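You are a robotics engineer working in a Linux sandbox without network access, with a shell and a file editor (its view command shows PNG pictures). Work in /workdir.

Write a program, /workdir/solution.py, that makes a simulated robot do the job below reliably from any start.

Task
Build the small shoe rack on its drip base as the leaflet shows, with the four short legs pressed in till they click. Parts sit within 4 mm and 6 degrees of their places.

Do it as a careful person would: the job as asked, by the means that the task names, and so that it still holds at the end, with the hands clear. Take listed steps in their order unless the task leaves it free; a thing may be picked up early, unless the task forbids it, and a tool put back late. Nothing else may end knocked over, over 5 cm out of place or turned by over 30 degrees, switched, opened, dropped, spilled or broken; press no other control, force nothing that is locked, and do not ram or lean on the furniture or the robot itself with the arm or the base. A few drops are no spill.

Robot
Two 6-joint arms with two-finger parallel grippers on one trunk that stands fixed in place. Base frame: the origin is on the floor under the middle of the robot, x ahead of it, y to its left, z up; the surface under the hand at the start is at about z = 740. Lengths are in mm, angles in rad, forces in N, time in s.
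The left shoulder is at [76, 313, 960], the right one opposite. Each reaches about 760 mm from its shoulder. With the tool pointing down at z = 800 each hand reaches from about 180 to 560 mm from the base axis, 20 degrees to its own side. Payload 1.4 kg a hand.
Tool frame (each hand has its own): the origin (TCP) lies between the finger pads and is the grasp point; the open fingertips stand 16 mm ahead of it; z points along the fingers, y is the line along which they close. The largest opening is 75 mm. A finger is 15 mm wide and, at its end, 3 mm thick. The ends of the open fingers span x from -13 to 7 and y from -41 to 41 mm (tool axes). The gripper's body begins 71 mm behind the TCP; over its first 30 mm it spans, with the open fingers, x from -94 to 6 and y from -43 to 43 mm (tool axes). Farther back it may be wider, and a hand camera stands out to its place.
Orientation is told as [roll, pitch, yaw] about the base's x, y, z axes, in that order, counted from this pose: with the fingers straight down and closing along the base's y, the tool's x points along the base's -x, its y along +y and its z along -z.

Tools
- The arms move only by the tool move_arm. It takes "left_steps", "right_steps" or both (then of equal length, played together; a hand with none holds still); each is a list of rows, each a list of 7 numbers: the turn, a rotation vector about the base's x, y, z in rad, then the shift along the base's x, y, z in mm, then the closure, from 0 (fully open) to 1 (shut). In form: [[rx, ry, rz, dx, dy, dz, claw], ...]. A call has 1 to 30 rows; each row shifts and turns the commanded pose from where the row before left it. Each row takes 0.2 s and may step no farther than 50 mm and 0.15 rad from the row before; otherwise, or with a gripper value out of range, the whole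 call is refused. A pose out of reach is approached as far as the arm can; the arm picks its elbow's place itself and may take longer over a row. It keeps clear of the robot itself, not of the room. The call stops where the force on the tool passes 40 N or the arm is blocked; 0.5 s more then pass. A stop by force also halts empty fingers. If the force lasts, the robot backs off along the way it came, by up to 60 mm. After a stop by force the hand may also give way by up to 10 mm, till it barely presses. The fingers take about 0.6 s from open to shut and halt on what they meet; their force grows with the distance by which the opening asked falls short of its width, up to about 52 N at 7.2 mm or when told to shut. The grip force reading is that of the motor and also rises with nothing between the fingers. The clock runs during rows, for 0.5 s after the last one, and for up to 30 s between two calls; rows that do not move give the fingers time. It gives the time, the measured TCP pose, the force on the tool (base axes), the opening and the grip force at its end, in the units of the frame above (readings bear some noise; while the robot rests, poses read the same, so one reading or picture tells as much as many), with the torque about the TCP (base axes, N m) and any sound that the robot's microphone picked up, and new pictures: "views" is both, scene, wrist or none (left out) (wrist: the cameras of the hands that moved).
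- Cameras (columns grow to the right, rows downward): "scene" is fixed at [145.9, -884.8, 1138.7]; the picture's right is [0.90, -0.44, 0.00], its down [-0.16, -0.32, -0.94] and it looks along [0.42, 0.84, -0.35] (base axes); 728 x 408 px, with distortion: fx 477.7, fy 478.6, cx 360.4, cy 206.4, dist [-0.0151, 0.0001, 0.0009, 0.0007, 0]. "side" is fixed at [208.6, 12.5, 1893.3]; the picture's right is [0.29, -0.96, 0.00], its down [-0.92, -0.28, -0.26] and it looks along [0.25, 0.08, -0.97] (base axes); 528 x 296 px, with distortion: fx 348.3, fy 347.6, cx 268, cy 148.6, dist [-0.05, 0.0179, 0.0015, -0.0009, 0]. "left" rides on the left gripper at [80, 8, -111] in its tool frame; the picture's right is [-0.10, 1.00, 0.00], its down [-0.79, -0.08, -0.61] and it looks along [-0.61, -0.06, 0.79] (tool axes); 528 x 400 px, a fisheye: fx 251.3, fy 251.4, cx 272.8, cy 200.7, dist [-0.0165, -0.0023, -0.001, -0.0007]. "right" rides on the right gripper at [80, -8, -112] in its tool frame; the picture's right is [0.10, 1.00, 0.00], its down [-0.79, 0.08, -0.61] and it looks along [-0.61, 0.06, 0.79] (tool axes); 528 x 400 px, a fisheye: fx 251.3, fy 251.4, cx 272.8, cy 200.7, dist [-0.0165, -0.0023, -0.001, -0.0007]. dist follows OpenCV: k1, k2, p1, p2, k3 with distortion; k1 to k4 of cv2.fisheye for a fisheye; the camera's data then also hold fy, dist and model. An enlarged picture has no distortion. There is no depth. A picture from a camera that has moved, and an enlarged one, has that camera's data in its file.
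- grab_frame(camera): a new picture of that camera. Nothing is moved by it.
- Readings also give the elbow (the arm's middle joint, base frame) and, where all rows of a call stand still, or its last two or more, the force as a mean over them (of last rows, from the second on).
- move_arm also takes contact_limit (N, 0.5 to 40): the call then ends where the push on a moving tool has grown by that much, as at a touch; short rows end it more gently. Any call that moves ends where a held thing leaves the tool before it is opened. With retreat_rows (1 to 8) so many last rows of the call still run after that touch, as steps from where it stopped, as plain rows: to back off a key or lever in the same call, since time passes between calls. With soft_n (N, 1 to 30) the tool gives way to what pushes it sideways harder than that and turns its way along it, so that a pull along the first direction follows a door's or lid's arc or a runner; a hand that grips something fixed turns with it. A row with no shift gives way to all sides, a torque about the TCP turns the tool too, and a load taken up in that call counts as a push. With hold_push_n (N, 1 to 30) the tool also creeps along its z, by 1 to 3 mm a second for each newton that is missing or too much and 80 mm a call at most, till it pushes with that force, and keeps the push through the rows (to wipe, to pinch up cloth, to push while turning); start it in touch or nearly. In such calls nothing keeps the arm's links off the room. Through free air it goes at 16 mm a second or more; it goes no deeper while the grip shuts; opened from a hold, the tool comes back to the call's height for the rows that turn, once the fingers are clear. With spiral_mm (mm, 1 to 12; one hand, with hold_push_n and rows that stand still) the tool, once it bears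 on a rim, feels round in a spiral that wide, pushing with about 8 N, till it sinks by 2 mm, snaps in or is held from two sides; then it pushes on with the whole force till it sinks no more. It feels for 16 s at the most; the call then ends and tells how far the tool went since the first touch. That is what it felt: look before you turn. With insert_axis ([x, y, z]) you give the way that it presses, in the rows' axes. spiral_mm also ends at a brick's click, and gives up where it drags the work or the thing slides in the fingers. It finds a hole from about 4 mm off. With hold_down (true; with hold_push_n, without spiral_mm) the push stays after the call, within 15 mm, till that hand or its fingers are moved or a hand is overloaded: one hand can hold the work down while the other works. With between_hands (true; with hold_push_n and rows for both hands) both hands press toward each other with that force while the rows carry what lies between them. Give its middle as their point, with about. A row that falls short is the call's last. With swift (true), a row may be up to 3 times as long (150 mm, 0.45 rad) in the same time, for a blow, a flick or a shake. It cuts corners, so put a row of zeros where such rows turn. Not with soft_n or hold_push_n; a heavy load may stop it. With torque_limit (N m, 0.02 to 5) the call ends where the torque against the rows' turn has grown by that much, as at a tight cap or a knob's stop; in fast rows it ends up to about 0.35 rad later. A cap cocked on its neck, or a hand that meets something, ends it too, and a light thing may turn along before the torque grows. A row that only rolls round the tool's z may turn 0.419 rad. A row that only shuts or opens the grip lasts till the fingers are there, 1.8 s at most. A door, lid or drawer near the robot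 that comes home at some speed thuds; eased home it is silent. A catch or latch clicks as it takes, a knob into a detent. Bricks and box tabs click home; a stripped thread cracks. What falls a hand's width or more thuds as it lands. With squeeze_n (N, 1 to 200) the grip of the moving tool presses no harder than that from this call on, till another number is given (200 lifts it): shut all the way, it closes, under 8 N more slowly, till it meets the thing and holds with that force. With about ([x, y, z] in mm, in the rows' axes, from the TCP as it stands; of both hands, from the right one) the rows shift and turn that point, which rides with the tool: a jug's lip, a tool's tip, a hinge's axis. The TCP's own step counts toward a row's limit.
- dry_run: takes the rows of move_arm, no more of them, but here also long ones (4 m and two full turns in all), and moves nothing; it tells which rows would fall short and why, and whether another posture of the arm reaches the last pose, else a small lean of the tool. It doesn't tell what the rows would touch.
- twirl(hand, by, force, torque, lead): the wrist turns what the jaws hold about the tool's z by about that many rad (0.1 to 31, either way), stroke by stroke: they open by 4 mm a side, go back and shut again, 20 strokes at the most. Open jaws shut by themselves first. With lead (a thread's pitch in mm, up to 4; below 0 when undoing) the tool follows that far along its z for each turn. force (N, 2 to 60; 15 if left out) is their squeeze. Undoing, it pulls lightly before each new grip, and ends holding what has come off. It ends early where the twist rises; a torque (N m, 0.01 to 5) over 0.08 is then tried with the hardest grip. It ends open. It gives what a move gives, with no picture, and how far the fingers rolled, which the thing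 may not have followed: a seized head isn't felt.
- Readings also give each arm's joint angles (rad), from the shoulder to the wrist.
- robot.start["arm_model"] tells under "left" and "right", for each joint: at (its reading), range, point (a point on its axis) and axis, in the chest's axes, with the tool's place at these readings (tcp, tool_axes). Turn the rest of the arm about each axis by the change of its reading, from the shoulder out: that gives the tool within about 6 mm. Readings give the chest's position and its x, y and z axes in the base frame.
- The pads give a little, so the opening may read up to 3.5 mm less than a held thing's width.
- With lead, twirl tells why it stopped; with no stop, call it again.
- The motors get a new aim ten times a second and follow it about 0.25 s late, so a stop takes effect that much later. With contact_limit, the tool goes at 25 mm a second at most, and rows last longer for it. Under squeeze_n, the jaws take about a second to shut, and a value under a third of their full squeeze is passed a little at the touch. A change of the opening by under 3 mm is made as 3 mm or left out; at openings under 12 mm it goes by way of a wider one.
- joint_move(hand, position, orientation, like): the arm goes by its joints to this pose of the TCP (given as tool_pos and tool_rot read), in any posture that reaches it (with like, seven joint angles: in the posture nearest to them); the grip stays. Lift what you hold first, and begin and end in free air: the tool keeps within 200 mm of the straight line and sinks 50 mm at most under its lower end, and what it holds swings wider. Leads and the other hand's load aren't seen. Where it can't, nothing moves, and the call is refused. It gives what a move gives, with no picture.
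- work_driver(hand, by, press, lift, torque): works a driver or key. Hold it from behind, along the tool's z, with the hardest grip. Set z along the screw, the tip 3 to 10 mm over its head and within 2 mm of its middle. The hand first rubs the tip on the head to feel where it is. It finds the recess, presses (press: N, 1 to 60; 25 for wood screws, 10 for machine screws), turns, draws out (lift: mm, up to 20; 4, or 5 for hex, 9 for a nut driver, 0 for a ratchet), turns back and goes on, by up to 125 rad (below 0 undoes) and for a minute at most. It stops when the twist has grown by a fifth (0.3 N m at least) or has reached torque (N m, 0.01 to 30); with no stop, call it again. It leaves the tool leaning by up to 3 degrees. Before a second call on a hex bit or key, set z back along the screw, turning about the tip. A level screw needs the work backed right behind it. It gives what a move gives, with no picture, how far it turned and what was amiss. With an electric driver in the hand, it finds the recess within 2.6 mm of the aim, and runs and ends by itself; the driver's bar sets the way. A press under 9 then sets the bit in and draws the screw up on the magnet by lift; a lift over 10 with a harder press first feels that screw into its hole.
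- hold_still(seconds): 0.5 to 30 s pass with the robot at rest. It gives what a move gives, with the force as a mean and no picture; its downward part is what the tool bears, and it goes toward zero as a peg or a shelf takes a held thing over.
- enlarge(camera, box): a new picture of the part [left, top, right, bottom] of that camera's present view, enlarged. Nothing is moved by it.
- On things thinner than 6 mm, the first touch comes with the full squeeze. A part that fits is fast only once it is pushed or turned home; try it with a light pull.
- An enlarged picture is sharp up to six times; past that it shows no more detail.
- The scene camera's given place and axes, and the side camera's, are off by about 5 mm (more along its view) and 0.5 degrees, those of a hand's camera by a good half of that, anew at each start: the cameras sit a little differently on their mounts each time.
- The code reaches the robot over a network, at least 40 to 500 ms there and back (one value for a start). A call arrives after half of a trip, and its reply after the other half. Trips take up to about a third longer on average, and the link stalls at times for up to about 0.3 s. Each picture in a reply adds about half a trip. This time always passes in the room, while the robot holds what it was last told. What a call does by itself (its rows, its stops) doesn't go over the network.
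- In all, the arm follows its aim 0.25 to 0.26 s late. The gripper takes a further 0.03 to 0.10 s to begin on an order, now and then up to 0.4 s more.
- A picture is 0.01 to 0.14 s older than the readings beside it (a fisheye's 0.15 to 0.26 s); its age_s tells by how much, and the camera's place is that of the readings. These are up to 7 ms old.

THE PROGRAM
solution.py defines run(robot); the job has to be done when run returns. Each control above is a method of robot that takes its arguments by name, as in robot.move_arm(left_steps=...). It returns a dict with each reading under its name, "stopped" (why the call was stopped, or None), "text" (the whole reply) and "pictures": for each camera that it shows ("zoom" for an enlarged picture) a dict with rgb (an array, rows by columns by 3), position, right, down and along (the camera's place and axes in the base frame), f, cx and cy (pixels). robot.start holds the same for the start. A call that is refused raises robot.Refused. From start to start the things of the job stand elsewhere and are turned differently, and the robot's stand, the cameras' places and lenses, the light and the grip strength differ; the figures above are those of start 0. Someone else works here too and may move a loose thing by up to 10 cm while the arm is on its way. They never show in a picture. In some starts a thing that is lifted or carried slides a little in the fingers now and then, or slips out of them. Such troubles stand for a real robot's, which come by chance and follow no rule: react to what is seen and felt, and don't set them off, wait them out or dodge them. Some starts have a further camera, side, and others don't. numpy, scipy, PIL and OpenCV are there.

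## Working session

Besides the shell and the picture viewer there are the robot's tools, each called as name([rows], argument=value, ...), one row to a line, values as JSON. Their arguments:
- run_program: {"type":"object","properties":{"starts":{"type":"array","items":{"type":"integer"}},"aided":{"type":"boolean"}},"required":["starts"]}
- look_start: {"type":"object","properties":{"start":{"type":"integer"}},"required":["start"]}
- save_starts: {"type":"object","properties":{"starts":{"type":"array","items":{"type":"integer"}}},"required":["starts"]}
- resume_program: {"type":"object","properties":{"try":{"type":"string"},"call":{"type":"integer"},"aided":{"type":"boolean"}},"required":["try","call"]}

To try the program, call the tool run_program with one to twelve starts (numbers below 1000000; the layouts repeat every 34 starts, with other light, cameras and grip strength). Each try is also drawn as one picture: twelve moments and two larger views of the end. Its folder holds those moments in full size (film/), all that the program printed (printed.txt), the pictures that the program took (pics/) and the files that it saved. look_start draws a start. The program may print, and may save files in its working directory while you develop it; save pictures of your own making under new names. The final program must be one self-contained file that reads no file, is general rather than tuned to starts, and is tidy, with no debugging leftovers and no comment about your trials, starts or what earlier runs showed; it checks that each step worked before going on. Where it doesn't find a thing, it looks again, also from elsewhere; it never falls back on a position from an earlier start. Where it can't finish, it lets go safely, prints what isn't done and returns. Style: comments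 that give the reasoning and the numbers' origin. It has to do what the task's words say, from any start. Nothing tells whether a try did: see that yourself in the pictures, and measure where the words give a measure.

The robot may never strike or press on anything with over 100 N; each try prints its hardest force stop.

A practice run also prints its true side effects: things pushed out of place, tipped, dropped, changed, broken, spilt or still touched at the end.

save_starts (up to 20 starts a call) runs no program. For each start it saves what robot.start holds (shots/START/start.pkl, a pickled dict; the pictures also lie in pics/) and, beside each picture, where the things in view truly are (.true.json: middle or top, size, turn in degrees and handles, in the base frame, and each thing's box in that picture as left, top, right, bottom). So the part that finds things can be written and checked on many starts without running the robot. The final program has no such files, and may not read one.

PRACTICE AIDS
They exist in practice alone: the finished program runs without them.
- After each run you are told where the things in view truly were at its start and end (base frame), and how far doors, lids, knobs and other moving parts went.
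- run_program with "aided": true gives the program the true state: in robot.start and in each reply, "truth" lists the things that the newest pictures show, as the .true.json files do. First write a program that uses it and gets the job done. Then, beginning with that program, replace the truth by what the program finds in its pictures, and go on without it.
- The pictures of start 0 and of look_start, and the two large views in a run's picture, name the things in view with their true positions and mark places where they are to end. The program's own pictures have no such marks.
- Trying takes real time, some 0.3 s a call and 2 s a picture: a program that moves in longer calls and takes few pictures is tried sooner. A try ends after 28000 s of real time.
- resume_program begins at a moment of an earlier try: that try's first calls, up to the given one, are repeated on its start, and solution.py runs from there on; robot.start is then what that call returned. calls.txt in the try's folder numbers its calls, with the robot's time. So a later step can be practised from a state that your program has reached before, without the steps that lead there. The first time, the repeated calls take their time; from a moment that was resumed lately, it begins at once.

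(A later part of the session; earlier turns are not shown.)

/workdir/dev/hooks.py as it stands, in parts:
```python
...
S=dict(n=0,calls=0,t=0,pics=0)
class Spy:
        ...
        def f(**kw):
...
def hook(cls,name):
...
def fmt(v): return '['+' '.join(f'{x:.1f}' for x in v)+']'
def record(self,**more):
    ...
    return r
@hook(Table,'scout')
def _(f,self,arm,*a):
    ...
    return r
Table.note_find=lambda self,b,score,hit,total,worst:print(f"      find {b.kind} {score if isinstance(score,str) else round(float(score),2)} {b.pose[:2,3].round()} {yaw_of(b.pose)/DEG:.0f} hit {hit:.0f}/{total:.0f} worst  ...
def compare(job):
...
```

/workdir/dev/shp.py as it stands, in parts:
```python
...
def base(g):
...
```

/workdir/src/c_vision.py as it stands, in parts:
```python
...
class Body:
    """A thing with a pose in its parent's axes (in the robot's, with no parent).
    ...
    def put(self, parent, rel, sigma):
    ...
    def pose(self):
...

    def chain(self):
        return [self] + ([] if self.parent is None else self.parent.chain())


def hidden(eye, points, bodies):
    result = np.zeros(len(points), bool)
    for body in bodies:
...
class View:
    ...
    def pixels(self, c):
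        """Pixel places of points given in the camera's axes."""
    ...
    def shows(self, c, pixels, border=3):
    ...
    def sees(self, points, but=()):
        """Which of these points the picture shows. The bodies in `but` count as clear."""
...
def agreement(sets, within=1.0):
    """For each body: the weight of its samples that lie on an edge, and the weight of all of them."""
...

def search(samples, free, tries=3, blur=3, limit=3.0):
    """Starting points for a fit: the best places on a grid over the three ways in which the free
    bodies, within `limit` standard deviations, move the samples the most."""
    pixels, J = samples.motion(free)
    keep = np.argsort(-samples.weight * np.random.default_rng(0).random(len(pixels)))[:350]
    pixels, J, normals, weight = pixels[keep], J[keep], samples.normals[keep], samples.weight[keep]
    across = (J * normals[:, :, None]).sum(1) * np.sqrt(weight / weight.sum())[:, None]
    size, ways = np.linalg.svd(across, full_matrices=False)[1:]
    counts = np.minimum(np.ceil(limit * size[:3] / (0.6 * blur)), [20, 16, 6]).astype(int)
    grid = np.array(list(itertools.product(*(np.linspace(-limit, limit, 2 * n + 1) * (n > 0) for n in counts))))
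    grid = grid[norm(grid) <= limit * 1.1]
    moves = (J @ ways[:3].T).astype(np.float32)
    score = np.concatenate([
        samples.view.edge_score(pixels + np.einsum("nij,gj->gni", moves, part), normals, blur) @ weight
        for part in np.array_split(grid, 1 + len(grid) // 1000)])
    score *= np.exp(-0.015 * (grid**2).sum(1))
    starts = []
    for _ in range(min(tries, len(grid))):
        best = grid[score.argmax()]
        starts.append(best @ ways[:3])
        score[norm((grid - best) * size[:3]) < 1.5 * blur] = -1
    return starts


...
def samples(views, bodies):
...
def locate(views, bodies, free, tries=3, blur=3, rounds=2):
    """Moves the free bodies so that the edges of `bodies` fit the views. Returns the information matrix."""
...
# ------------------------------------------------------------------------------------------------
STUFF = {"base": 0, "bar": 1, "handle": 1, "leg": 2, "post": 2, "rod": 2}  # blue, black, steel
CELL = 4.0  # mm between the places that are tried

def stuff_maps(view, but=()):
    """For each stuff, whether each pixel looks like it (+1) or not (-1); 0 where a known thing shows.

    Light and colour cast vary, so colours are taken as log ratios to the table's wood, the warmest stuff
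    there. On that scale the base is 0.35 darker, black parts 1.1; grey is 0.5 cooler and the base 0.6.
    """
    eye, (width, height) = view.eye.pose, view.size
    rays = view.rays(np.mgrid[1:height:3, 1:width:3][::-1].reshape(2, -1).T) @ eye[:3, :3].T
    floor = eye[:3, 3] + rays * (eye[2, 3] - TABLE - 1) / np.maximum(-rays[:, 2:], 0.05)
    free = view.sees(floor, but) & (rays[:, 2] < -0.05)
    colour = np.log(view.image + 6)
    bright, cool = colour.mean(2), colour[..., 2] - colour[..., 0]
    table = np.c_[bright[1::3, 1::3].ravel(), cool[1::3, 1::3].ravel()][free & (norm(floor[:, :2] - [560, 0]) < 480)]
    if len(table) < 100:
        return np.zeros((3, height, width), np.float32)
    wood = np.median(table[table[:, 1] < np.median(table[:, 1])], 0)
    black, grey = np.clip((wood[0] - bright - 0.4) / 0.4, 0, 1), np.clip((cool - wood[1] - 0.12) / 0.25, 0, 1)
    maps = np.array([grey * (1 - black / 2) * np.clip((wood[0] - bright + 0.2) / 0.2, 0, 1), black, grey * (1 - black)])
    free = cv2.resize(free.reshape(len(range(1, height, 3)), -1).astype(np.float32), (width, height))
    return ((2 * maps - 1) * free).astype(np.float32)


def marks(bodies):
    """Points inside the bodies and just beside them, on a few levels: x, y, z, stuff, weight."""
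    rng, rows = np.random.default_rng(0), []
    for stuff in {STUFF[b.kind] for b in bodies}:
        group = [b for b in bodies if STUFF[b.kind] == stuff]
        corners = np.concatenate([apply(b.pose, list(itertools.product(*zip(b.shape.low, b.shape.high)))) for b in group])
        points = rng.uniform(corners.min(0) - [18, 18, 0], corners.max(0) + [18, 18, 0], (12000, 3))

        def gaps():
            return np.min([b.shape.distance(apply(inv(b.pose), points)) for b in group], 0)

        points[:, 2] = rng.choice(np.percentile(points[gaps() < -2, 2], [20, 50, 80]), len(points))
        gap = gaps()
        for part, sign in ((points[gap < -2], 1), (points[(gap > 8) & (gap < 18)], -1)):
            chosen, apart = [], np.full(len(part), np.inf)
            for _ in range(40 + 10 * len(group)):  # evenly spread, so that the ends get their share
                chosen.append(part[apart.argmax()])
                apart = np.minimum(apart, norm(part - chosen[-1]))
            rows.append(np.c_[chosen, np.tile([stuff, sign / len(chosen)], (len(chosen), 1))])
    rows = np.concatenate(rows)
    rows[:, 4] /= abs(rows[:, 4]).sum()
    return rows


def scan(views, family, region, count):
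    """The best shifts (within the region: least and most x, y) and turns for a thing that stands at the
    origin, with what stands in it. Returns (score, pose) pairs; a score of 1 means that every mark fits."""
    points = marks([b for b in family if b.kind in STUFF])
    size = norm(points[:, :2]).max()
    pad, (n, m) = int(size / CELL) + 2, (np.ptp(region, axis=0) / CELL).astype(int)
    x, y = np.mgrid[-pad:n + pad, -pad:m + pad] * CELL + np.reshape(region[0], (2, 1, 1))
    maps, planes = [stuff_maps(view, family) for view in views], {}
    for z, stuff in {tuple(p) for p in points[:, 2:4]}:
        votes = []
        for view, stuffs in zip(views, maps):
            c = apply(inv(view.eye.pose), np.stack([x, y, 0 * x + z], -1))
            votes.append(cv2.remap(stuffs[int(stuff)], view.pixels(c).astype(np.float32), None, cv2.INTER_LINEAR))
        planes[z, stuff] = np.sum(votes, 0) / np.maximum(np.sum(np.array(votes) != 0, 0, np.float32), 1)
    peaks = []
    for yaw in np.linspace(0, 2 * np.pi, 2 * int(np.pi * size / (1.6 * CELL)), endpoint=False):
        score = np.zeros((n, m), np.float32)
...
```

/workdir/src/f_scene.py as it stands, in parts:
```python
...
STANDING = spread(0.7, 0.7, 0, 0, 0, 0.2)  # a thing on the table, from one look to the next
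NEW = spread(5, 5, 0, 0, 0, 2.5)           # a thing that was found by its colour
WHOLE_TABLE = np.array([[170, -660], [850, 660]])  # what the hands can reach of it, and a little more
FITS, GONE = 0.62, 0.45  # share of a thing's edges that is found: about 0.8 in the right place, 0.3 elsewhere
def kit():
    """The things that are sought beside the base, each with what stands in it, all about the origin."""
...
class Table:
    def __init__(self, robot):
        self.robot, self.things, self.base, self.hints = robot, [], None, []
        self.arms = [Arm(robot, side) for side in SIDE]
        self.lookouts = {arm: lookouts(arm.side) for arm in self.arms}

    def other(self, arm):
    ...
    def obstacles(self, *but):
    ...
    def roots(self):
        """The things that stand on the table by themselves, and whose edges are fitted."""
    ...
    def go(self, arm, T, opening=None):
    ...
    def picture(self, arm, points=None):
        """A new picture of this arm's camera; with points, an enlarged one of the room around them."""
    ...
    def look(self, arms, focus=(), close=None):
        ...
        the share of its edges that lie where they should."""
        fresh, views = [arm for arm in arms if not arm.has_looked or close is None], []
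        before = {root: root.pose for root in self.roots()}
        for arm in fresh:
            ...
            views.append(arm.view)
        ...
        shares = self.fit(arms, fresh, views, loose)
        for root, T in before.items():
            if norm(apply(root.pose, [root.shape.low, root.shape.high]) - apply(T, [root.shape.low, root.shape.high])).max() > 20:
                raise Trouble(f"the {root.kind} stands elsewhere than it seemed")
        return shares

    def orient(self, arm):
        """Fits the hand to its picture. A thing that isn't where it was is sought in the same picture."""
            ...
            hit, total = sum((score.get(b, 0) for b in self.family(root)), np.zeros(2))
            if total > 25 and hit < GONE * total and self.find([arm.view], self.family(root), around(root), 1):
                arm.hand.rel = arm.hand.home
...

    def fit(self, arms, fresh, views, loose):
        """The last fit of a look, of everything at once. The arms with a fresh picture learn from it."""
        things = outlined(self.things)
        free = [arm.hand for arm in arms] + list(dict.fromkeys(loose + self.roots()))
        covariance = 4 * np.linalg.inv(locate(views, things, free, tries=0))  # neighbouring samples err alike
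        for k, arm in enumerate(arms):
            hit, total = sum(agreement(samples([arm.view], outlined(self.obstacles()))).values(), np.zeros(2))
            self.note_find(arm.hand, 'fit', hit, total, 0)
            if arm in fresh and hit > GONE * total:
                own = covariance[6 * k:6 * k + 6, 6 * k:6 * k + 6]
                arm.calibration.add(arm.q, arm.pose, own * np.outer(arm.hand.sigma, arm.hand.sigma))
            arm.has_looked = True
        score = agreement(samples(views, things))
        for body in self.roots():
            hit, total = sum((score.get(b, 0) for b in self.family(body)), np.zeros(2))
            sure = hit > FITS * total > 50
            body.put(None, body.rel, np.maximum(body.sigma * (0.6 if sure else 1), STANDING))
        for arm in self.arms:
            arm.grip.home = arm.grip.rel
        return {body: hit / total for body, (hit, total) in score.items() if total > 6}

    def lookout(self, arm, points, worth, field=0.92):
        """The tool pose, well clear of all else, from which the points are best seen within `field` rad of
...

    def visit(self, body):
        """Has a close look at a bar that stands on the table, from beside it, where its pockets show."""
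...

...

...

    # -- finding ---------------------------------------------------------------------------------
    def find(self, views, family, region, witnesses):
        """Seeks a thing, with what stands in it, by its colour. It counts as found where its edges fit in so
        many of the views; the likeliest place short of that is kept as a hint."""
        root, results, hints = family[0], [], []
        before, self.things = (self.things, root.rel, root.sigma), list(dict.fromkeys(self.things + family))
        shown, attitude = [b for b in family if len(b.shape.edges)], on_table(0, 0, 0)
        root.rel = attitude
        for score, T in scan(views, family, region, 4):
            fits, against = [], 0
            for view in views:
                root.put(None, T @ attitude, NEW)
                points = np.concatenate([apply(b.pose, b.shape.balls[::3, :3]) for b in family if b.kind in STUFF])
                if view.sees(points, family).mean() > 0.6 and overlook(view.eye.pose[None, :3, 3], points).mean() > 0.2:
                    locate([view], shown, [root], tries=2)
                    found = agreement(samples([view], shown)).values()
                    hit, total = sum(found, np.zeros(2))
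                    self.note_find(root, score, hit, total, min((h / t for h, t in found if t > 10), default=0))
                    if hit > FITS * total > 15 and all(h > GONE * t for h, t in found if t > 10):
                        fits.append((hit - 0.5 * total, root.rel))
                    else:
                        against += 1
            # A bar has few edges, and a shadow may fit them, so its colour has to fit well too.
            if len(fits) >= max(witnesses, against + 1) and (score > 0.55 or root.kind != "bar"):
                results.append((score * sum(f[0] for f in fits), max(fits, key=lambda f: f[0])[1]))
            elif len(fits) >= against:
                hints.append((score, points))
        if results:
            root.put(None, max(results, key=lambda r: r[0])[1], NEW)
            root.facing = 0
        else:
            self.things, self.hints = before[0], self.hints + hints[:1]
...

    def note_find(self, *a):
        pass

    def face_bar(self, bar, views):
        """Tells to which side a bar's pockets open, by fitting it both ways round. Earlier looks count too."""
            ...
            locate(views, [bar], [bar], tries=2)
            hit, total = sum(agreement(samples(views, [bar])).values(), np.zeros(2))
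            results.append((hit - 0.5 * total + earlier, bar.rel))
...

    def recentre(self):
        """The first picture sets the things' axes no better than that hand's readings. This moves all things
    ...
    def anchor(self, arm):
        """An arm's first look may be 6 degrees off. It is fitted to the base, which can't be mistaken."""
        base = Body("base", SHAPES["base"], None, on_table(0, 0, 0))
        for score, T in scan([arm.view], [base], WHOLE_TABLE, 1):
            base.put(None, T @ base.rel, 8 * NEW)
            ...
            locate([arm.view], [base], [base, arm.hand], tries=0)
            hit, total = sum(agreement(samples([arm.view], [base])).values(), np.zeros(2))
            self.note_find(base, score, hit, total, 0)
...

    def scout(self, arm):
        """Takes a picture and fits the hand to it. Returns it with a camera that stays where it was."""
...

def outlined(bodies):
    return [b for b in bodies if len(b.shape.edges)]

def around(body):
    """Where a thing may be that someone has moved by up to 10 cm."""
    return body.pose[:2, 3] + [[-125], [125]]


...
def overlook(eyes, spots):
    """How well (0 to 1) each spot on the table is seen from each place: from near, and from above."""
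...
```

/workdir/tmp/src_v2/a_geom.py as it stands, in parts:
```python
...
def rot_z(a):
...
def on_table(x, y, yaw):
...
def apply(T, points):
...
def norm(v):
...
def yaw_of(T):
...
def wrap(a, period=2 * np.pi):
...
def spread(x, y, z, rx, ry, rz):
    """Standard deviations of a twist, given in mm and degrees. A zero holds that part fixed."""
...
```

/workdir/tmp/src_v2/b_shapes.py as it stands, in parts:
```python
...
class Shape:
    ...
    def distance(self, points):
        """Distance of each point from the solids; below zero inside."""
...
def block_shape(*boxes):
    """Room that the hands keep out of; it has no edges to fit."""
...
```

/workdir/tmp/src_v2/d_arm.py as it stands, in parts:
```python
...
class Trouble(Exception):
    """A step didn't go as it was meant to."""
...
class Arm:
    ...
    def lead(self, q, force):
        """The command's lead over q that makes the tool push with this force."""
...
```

```bash
cd /workdir && grep -E "scout|find (bar)" runs/023_start2/printed.txt | cut -c1-230 | head -70; python3 tmp/mont.py tmp/a.png 4 0.5 runs/023_start8/ov/00[1357]_0.jpg runs/023_start19/ov/00[1357]_0.jpg runs/023_start2/ov/00[5678]_0.jpg
```

```text
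  [3] scout1 l [0.9 1.0 5.7 0.4 -3.2 -0.7] known ['base'] hints [] 0.4s cpu 1
  [6] scout2 r [5.5 10.6 1.4 -0.3 -0.3 0.4] known ['base'] hints [] 0.5s cpu 2
      find bar 0.89 [ 320. -217.] -7 hit 46/71 worst 0.65
      find bar 0.71 [ 314. -233.] 167 hit 32/72 worst 0.44
      find bar 0.7 [ 245. -316.] -6 hit 41/56 worst 0.73
      find bar 0.62 [298.  -3.] -9 hit 39/60 worst 0.65
  [9] scout3 l [1.1 9.4 -0.9 1.3 1.0 -0.3] known ['base', 'holder'] hints [(0.79, array([ 462., -464.,  763.])), (0.89, array([ 320., -224.,  762.]))] 0.3s cpu 6
      find bar 0.81 [ 320. -217.] -7 hit 46/71 worst 0.65
      find bar 0.81 [ 319. -218.] -7 hit 33/40 worst 0.83
      find bar 0.77 [299.  -2.] 170 hit 44/62 worst 0.72
      find bar 0.77 [298.  -2.] 170 hit 54/70 worst 0.77
      find bar 0.7 [ 245. -316.] -6 hit 41/56 worst 0.73
      find bar 0.64 [ 249. -278.] -5 hit 36/55 worst 0.66
      find bar 0.81 [ 320. -217.] -7 hit 46/71 worst 0.65
      find bar 0.81 [ 319. -218.] -7 hit 33/40 worst 0.83
      find bar 0.7 [ 245. -316.] -6 hit 41/56 worst 0.73
      find bar 0.64 [ 249. -278.] -5 hit 36/55 worst 0.66
      find bar 0.6 [ 244. -330.] 175 hit 42/58 worst 0.72
      find bar 0.7 [ 245. -316.] -6 hit 41/56 worst 0.73
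      find bar 0.64 [ 249. -278.] -5 hit 36/55 worst 0.66
      find bar 0.6 [ 244. -330.] 175 hit 42/58 worst 0.72
      find bar 0.59 [210. 644.] 3 hit 16/31 worst 0.51
  [11] scout4 r [-0.7 1.4 0.3 0.8 0.5 0.1] known ['base', 'holder', 'bar', 'bar'] hints [(0.79, array([ 462., -464.,  763.])), (0.7, array([ 244., -324.,  762.]))] 0.2s cpu 9
      find bar 0.62 [ 246. -307.] 175 hit 41/59 worst 0.69
      find bar 0.62 [ 246. -309.] 176 hit 15/25 worst 0.63
      find bar 0.56 [221.  16.] -13 hit 36/82 worst 0.44
      find bar 0.51 [ 249. -277.] -6 hit 36/55 worst 0.66
      find bar 0.56 [221.  16.] -13 hit 36/82 worst 0.44
      find bar 0.49 [213. -35.] 162 hit 32/72 worst 0.45
  [14] scout5 l [3.6 -0.9 0.7 -0.4 0.8 -0.1] known ['base', 'holder', 'bar', 'bar', 'rest', 'bar'] hints [(0.51, array([727., 658., 762.]))] 0.3s cpu 12
      find bar 0.56 [221.  16.] -13 hit 36/82 worst 0.44
      find bar 0.49 [213. -35.] 162 hit 32/72 worst 0.45
  [16] scout6 r [0.3 0.5 1.6 -0.4 -0.3 0.2] known ['base', 'holder', 'bar', 'bar', 'rest', 'bar'] hints [(0.49, array([ 324., -196.,  762.]))] 0.6s cpu 14
      find bar 0.55 [221.  16.] -13 hit 36/82 worst 0.44
      find bar 0.48 [215. -25.] 166 hit 30/74 worst 0.41
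  [19] scout7 l [-3.1 0.6 -2.0 0.7 -0.1 0.4] known ['base', 'holder', 'bar', 'bar', 'rest', 'bar'] hints [(0.49, array([304.,  11., 762.]))] 0.5s cpu 15
      find bar 0.54 [233.  23.] 161 hit 39/80 worst 0.49
      find bar 0.48 [215. -25.] 166 hit 30/74 worst 0.41
  [21] scout8 r [3.6 -0.7 -0.4 0.1 0.4 -0.5] known ['base', 'holder', 'bar', 'bar', 'rest', 'bar'] hints [(0.49, array([304.,  11., 762.]))] 0.5s cpu 17
      find bar 0.5 [221.  16.] -13 hit 36/82 worst 0.44
      find bar 0.5 [220.  16.] -17 hit 34/79 worst 0.43
      find bar 0.45 [209.  29.] 1 hit 41/84 worst 0.49
      find bar 0.45 [203.  26.] 1 hit 31/58 worst 0.54
  [23] scout9 l [0.5 0.2 0.8 -0.1 0.0 0.0] known ['base', 'holder', 'bar', 'bar', 'rest', 'bar'] hints [(0.5, array([304.,  11., 762.]))] 0.6s cpu 19
      find bar 0.5 [225.  28.] -12 hit 40/83 worst 0.48
      find bar 0.5 [222.  25.] -14 hit 31/73 worst 0.42
      find bar 0.5 [226.  21.] -15 hit 33/66 worst 0.50
      find bar 0.43 [207.  30.] -176 hit 41/83 worst 0.49
  [25] scout10 r [0.9 1.1 -2.3 -0.4 -0.4 -0.4] known ['base', 'holder', 'bar', 'bar', 'rest', 'bar'] hints [(0.51, array([304.,   7., 762.]))] 0.5s cpu 21
      find bar 0.49 [222.  28.] -9 hit 45/84 worst 0.53
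      find bar 0.49 [222.  23.] -14 hit 29/74 worst 0.39
      find bar 0.49 [221.  14.] -8 hit 42/84 worst 0.50
      find bar 0.44 [224.  42.] -6 hit 66/85 worst 0.78
      find bar 0.44 [223.  44.] -5 hit 40/60 worst 0.66
      find bar 0.44 [225.  42.] -6 hit 57/81 worst 0.70
  [27] scout11 l [1.1 0.1 -1.2 -0.1 0.3 0.2] known ['base', 'holder', 'bar', 'bar', 'rest', 'bar'] hints [(0.51, array([304.,  11., 762.]))] 0.4s cpu 23
      find bar 0.48 [224.  43.] -6 hit 38/61 worst 0.63
      find bar 0.48 [224.  42.] -6 hit 56/81 worst 0.69
      find bar 0.48 [ 180. -109.] -158 hit 20/85 worst 0.24
  [29] scout12 r [-0.5 -0.5 1.7 -0.1 -0.5 -0.1] known ['base', 'holder', 'bar', 'bar', 'rest', 'bar'] hints [(0.53, array([304.,   7., 762.]))] 0.5s cpu 24
      find bar 0.49 [223.  44.] -5 hit 40/60 worst 0.66
      find bar 0.49 [225.  42.] -6 hit 57/81 worst 0.70
      find bar 0.49 [233.  43.] -5 hit 26/57 worst 0.45
  [31] scout13 l [-0.9 0.9 0.6 -0.2 -0.0 -0.1] known ['base', 'holder', 'bar', 'bar', 'rest', 'bar'] hints [(0.53, array([304.,  11., 762.]))] 0.6s cpu 26
      find bar 0.52 [223.  44.] -5 hit 40/60 worst 0.66
      find bar 0.52 [225.  42.] -6 hit 57/81 worst 0.70
      find bar 0.52 [233.  43.] -5 hit 26/57 worst 0.45
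      find bar 0.52 [225.  43.] -6 hit 70/103 worst 0.68
      find bar 0.52 [208.  39.] -176 hit 38/93 worst 0.40
  [33] scout14 r [0.1 0.7 -0.8 -0.1 -0.0 -0.2] known ['base', 'holder', 'bar', 'bar', 'rest', 'bar'] hints [(0.52, array([229.,  32., 762.]))] 0.5s cpu 28
```

View /workdir/tmp/a.png

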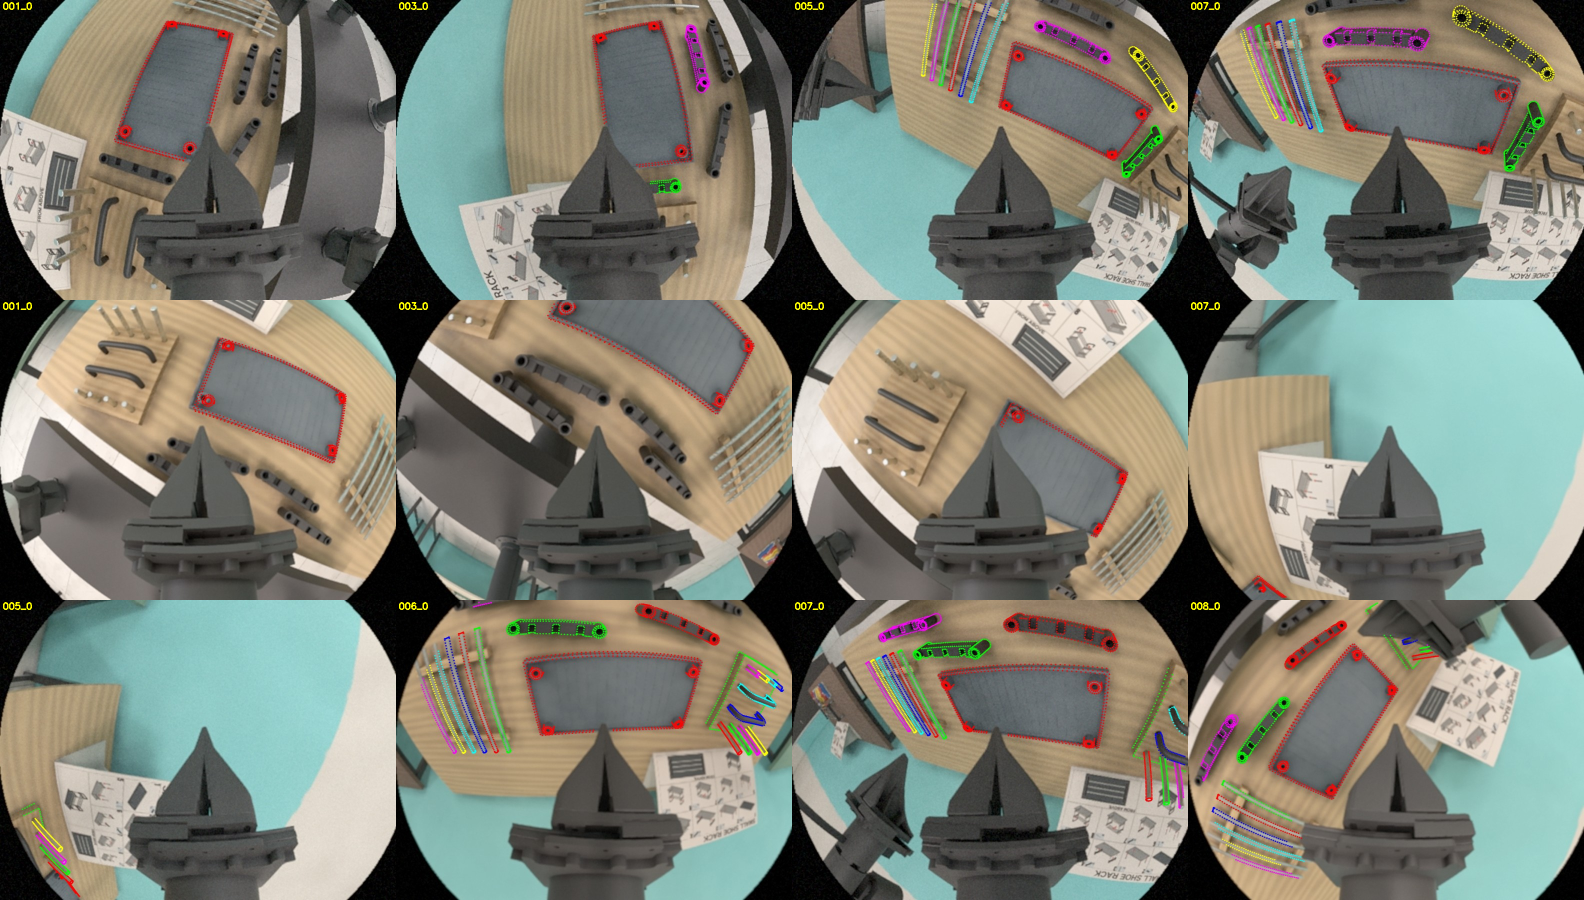

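```bash
cd /workdir && python3 - <<'EOF'
p='src/c_vision.py';s=open(p).read()
s=s.replace('''STUFF = {"base": 0, "bar": 1, "handle": 1, "leg": 2, "post": 2, "rod": 2}  # blue, black, steel''',
'''STUFF = {"base": 0, "bar": 1, "handle": 1, "rod": 2}  # blue, black, steel; upright steel mirrors the wood''')
old=s[s.index("def marks(bodies)"):]
new='''def marks(bodies):
    """Points inside the bodies and just beside them, on a few levels: x, y, z, weight."""
    rng, rows = np.random.default_rng(0), []
    corners = np.concatenate([body.corners() for body in bodies])
    points = rng.uniform(corners.min(0) - [18, 18, 0], corners.max(0) + [18, 18, 0], (12000, 3))

    def gaps():
        return np.min([b.shape.distance(apply(inv(b.pose), points)) for b in bodies], 0)

    points[:, 2] = rng.choice(np.percentile(points[gaps() < -2, 2], [20, 50, 80]), len(points))
    gap = gaps()
    for part, sign in ((points[gap < -2], 1), (points[(gap > 8) & (gap < 18)], -1)):
        chosen, apart = [], np.full(len(part), np.inf)
        for _ in range(40 + 10 * len(bodies)):  # evenly spread, so that the ends get their share
            chosen.append(part[apart.argmax()])
            apart = np.minimum(apart, norm(part - chosen[-1]))
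        rows.append(np.c_[chosen, np.full(len(chosen), sign / len(chosen) / 2)])
    return np.concatenate(rows)


def scan(view, family, region, count):
    """The best shifts (within the region: least and most x, y) and turns for a thing that stands at the
    origin, with what stands in it. Returns (score, pose) pairs; a score of 1 means that every mark fits."""
    coloured = [b for b in family if b.kind in STUFF]
    if not coloured:
        return []
    points, votes = marks(coloured), stuff_map(view, STUFF[coloured[0].kind], family)
    size = norm(points[:, :2]).max()
    pad, (n, m) = int(size / CELL) + 2, (np.ptp(region, axis=0) / CELL).astype(int)
    x, y = np.mgrid[-pad:n + pad, -pad:m + pad] * CELL + np.reshape(region[0], (2, 1, 1))
    planes, peaks = {}, []
    for z in set(points[:, 2]):
        c = apply(inv(view.eye.pose), np.stack([x, y, 0 * x + z], -1))
        planes[z] = cv2.remap(votes, view.pixels(c).astype(np.float32), None, cv2.INTER_LINEAR)
    for yaw in np.linspace(0, 2 * np.pi, 2 * int(np.pi * size / (1.6 * CELL)), endpoint=False):
        score = np.zeros((n, m), np.float32)
        for (i, j), p in zip(np.round(points[:, :3] @ rot_z(yaw)[:2].T / CELL).astype(int) + pad, points):
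            cv2.scaleAdd(planes[p[2]][i:i + n, j:j + m], p[3], score, score)
        for i, j in np.argwhere((score > 0.3) & (score == cv2.dilate(score, np.ones((9, 9))))):
            peaks.append((score[i, j], x[i + pad, j + pad], y[i + pad, j + pad], yaw))
    peaks, best = np.array(sorted(peaks, reverse=True)).reshape(-1, 4), []
    while len(peaks) and len(best) < count:
        score, px, py, yaw = peaks[0]
        best.append((score, pose(rot_z(yaw), [px, py, 0])))
        turned = abs(wrap(peaks[:, 3] - yaw, 2 * np.pi if family[0].kind == "holder" else np.pi))
        peaks = peaks[(norm(peaks[:, 1:3] - [px, py]) > 26) | (turned > 25 * DEG)]
    return best
'''
s=s.replace(old,new)
s=s.replace('''def stuff_maps(view, but=()):
    """For each stuff, whether each pixel looks like it (+1) or not (-1); 0 where a known thing shows.''','''def stuff_map(view, stuff, but=()):
    """Whether each pixel looks like that stuff (+1) or not (-1); 0 where a known thing shows.''')
s=s.replace("return np.zeros((3, height, width), np.float32)","return np.zeros((height, width), np.float32)")
s=s.replace('''    maps = np.array([grey * (1 - black / 2) * np.clip((wood[0] - bright + 0.2) / 0.2, 0, 1), black, grey * (1 - black)])
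''','''    like = (grey * (1 - black / 2) * np.clip((wood[0] - bright + 0.2) / 0.2, 0, 1), black, grey * (1 - black))[stuff]
''').replace("((2 * maps - 1) * free)","((2 * like - 1) * free)")
s=s.replace('''    def chain(self):
        return [self] + ([] if self.parent is None else self.parent.chain())
''','''    def chain(self):
        return [self] + ([] if self.parent is None else self.parent.chain())

    def corners(self):
        return apply(self.pose, list(itertools.product(*zip(self.shape.low, self.shape.high))))
''')
s=s.replace('''def search(samples, free''','''def tally(views, bodies):
    """The weight of all the bodies' samples that lie on an edge, and the weight of all of them."""
    return sum(agreement(samples(views, bodies)).values(), np.zeros(2))


def search(samples, free''')
open(p,'w').write(s)

p='src/f_scene.py';s=open(p).read()
s=s.replace('''NEW = spread(5, 5, 0, 0, 0, 2.5)           # a thing that was found by its colour''','''NEW = spread(6, 9, 0, 0, 0, 3)             # a thing that was found by its colour''')
s=s.replace("self.robot, self.things, self.base, self.hints = robot, [], None, []","self.robot, self.things, self.base = robot, [], None")
s=s.replace("before = {root: root.pose for root in self.roots()}","before = {root: root.corners() for root in self.roots()}")
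s=s.replace('''        for root, T in before.items():
            if norm(apply(root.pose, [root.shape.low, root.shape.high]) - apply(T, [root.shape.low, root.shape.high])).max() > 20:
''','''        for root, corners in before.items():
            if norm(root.corners() - corners).max() > 22:
''')
s=s.replace("self.find([arm.view], self.family(root), around(root), 1)","self.find(arm.view, self.family(root), around(root.pose), 0.55)")
old=s[s.index("    def fit(self, arms"):s.index("    def lookout(self")]
new='''    def fit(self, arms, fresh, views, loose):
        """The last fit of a look, of everything at once. The arms with a fresh picture learn from it."""
        things = outlined(self.things)
        free = [arm.hand for arm in arms] + list(dict.fromkeys(loose + self.roots()))
        covariance = 4 * np.linalg.inv(locate(views, things, free, tries=0))  # neighbouring samples err alike
        own = {body: covariance[6 * k:6 * k + 6, 6 * k:6 * k + 6] for k, body in enumerate(free)}
        for arm in arms:
            hit, total = tally([arm.view], outlined(self.obstacles()))
            self.note_find(arm.hand, 'fit', hit, total, 0)
            if arm in fresh and hit > GONE * total:
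                arm.calibration.add(arm.q, arm.pose, own[arm.hand] * np.outer(arm.hand.sigma, arm.hand.sigma))
            arm.has_looked = True
        score = agreement(samples(views, things))
        for body in self.roots():
            hit, total = sum((score.get(b, 0) for b in self.family(body)), np.zeros(2))
            shrink = np.clip(np.sqrt(np.diag(own[body])), 0.5, 1) if hit > FITS * total > 50 else 1
            body.put(None, body.rel, np.maximum(body.sigma * shrink, STANDING))
        for arm in self.arms:
            arm.grip.home = arm.grip.rel
        return {body: hit / total for body, (hit, total) in score.items() if total > 6}

'''
s=s.replace(old,new)
old=s[s.index("    def visit(self, body)"):s.index("    def note_find")]
new='''    # -- finding ---------------------------------------------------------------------------------
    def sightings(self, view, family, region):
        """Where a thing, with what stands in it, fits a view, the best place first. Gives for each the worth,
        the colour's score, whether the edges of all its parts fit, and the pose."""
        root, results = family[0], []
        before, self.things = (self.things, root.rel, root.sigma), list(dict.fromkeys(self.things + family))
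        root.rel = on_table(0, 0, 0)
        for score, T in scan(view, family, region, 6):
            root.put(None, T @ on_table(0, 0, 0), NEW)
            locate([view], outlined(family), [root], rounds=1)
            found = agreement(samples([view], outlined(family))).values()
            hit, total = sum(found, np.zeros(2))
            self.note_find(root, score, hit, total, min((h / t for h, t in found if t > 10), default=0))
            if hit > (GONE + 0.05) * total > 12:
                fits = hit > FITS * total and all(h > GONE * t for h, t in found if t > 10)
                results.append((hit / (total + 15) + 0.4 * score, score, fits, root.rel))
        self.things = before[0]
        root.put(None, *before[1:])
        return sorted(results, key=lambda r: -r[0])

    def find(self, view, family, region, colour=0.0):
        """Takes a thing into the known ones where it fits a view well, if it does anywhere in the region."""
        for _, score, fits, T in self.sightings(view, family, region):
            if fits and score > colour:
                self.things = list(dict.fromkeys(self.things + family))
                family[0].put(None, T, NEW)
                family[0].facing = 0
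                return True
        return False

'''
s=s.replace(old,new)
s=s.replace("hit, total = sum(agreement(samples(views, [bar])).values(), np.zeros(2))","hit, total = tally(views, [bar])")
s=s.replace("hit, total = sum(agreement(samples([arm.view], [base])).values(), np.zeros(2))","hit, total = tally([arm.view], [base])")
s=s.replace("scan([arm.view], [base], WHOLE_TABLE, 1)","scan(arm.view, [base], WHOLE_TABLE, 1)")
old=s[s.index("    def scout(self, arm)"):s.index("def outlined(bodies)")]
new='''    def go_look(self, arms, points, weights, past, field=0.92):
        """Takes a picture of the points, and if possible of the base, from a place unlike the past ones."""
        if self.base:
            corners = apply(self.base.pose, np.mgrid[-180:181:180, -95:96:95, 20:21].reshape(3, -1).T)
            points = np.r_[points, corners]
            weights = np.r_[weights / weights.sum(), np.full(9, 0.03 if arms[0].calibration.looks else 1)]
            field = np.r_[np.full(len(points) - 9, field), np.full(9, 0.92)]

        def worth(eyes):
            return weights * overlook(eyes, points) * np.clip(cdist(eyes, past).min(1, keepdims=True) / 80, 0.1, 1)

        (total, T), arm = max(((self.lookout(arm, points, worth, field), arm) for arm in arms), key=lambda r: r[0][0])
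        if total > 0:
            self.go(arm, T, opening=0)
        arm.view = self.picture(arm)
        past.append(arm.eye.pose[:3, 3])
        return arm

    def confirm(self, family, T, past):
        """Has a close look at a place where a thing seemed to be. Returns the arm that looked."""
        root = family[0]
        root.put(None, T, NEW)
        points = np.concatenate([b.corners() for b in outlined(family)])
        arm = self.go_look(self.arms, points, np.ones(len(points)), past, 0.65 if root.kind == "bar" else 0.85)
        self.orient(arm)
        views = [arm.view]
        if self.find(arm.view, family, around(T, 50)) and root.kind == "bar":
            views.append(self.picture(arm, root.corners()))
            self.face_bar(root, views)
            hit, total = tally(views, [root])
            self.note_find(root, 'confirm', hit, total, 0)
            if hit < (FITS + 0.05) * total:
                self.things.remove(root)
        self.fit([arm], [arm], views, [])
        return arm

    def seek(self, wanted, middle, width):
        """Looks at the spots seen the least, with each arm in turn, and follows up what shows there, till all
        wanted things are found. They are likeliest within `width` of `middle`."""
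        spots = np.mgrid[200:800:50, -600:601:50, TABLE + 20:TABLE + 21].reshape(3, -1).T
        need = np.exp(-0.5 * (norm(spots[:, :2] - middle) / width) ** 2) + 0.01
        leads, tried, past, turns = [], [], [np.zeros(3)], itertools.cycle(self.arms)
        for _ in range(12 + 3 * len(wanted)):
            first = {family[0].kind: family for family in wanted[::-1]}
            taken = [(b.kind, b.pose) for b in self.roots()] * 2 + tried
            # Each visit in vain halves the worth of a place, as does a thing of that kind standing there.
            leads = [(worth * 0.5 ** sum(k == kind and alike(T, U) for k, U in taken), worth, kind, T)
                     for _, worth, kind, T in leads if kind in first]
            best = max(leads, key=lambda lead: lead[0], default=[0])
            if best[0] > 0.55 and all(arm.calibration.looks for arm in self.arms):
                tried.append(best[2:])
                arm = self.confirm(first[best[2]], best[3], past)
            else:
                arm = self.go_look([next(turns)], spots, need, past)
                if not (arm.calibration.looks or self.anchor(arm)):
                    continue
                self.orient(arm)
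                self.fit([arm], [arm], [arm.view], [])
            wanted = [family for family in wanted if family[0] not in self.things]
            if not wanted:
                return
            need *= 1 - 0.8 * arm.view.sees(spots, self.things) * overlook(arm.eye.pose[None, :3, 3], spots)[0]
            for kind, family in {family[0].kind: family for family in wanted}.items():
                found = self.sightings(arm.view, family, WHOLE_TABLE)
                leads += [(0, worth, kind, T) for k, (worth, _, _, T) in enumerate(found)
                          if not any(alike(T, better[3]) for better in found[:k])]
        raise Trouble(f"the {wanted[0][0].kind if self.base else 'base'} can't be found")

    def survey(self):
        """Finds all things. Till then the hands keep over the posts' height, and off the leaflet's side."""
        unknown = Body("unknown", block_shape(([150, -900, 0], [1200, 900, 140]), ([560, -900, 0], [1200, 900, 270])),
                       None, on_table(0, 0, 0))
        wanted = kit()
        self.things = [unknown]
        self.seek(wanted, [500, 0], 260)
        self.things = self.things[1:] + [Body("leaflet", SHAPES["leaflet"], None, wanted[0][0].pose)]
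        self.recentre()


'''
s=s.replace(old,new)
s=s.replace('''def around(body):
    """Where a thing may be that someone has moved by up to 10 cm."""
    return body.pose[:2, 3] + [[-125], [125]]
''','''def around(T, distance=125):
    """The region near a pose; by default, where a thing may be that someone has moved by up to 10 cm."""
    return T[:2, 3] + [[-distance], [distance]]


def alike(A, B):
    """Whether two long things at these poses would stand in each other's way, one along the other."""
    across, along = abs((inv(A) @ B)[:2, 3])
    return across < 24 and along < 130 and abs(wrap(yaw_of(A) - yaw_of(B), np.pi)) < 30 * DEG
''')
open(p,'w').write(s)

p='dev/hooks.py';s=open(p).read()
old=s[s.index("@hook(Table,'scout')"):s.index("Table.note_find=")]
new='''@hook(Table,'go_look')
def _(f,self,*a,**k):
    arm=f(self,*a,**k);S['P']=arm.pose.copy();return arm
@hook(Table,'fit')
def _(f,self,arms,*a,**k):
    r=f(self,arms,*a,**k);P=S.pop('P',None)
    if P is not None:
        record(self,before=[P]);print(f"  [{S['calls']}] scout{S['n']}",arms[0].side[0],fmt(way(P,arms[0].pose)*D6),'known',[b.kind for b in self.roots()],f'cpu {time.process_time():.0f}',flush=True)
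    return r
@hook(Table,'confirm')
def _(f,self,family,T,*a):
    print('  lead',family[0].kind,T[:2,3].round(),f'{yaw_of(T)/DEG:.0f}');return f(self,family,T,*a)
'''
s=s.replace(old,new)
open(p,'w').write(s)
EOF
grep -n "anchor" -A18 src/f_scene.py | sed -n 1,22p
```

```text
231:    def anchor(self, arm):
232-        """An arm's first look may be 6 degrees off. It is fitted to the base, which can't be mistaken."""
233-        base = Body("base", SHAPES["base"], None, on_table(0, 0, 0))
234-        for score, T in scan(arm.view, [base], WHOLE_TABLE, 1):
235-            base.put(None, T @ base.rel, 8 * NEW)
236-            refine(samples([arm.view], [base]), [base, arm.hand], 18, (9, 7, 5, 4, 3, 2))
237-            locate([arm.view], [base], [base, arm.hand], tries=0)
238-            hit, total = tally([arm.view], [base])
239-            self.note_find(base, score, hit, total, 0)
240-            if hit > FITS * total > 70:
241-                if self.base is None:
242-                    self.base = base
243-                    self.things.append(base)
244-                    base.put(None, base.rel, STANDING)
245-                twin = max(base.pose @ TWINS["base"], key=lambda T: T[:3, 0] @ self.base.pose[:3, 0])
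246-                arm.hand.rel = self.base.pose @ inv(twin) @ arm.pose
247-                return True
248-        arm.reckon()
249-        return False
--
305:                if not (arm.calibration.looks or self.anchor(arm)):
306-                    continue
```

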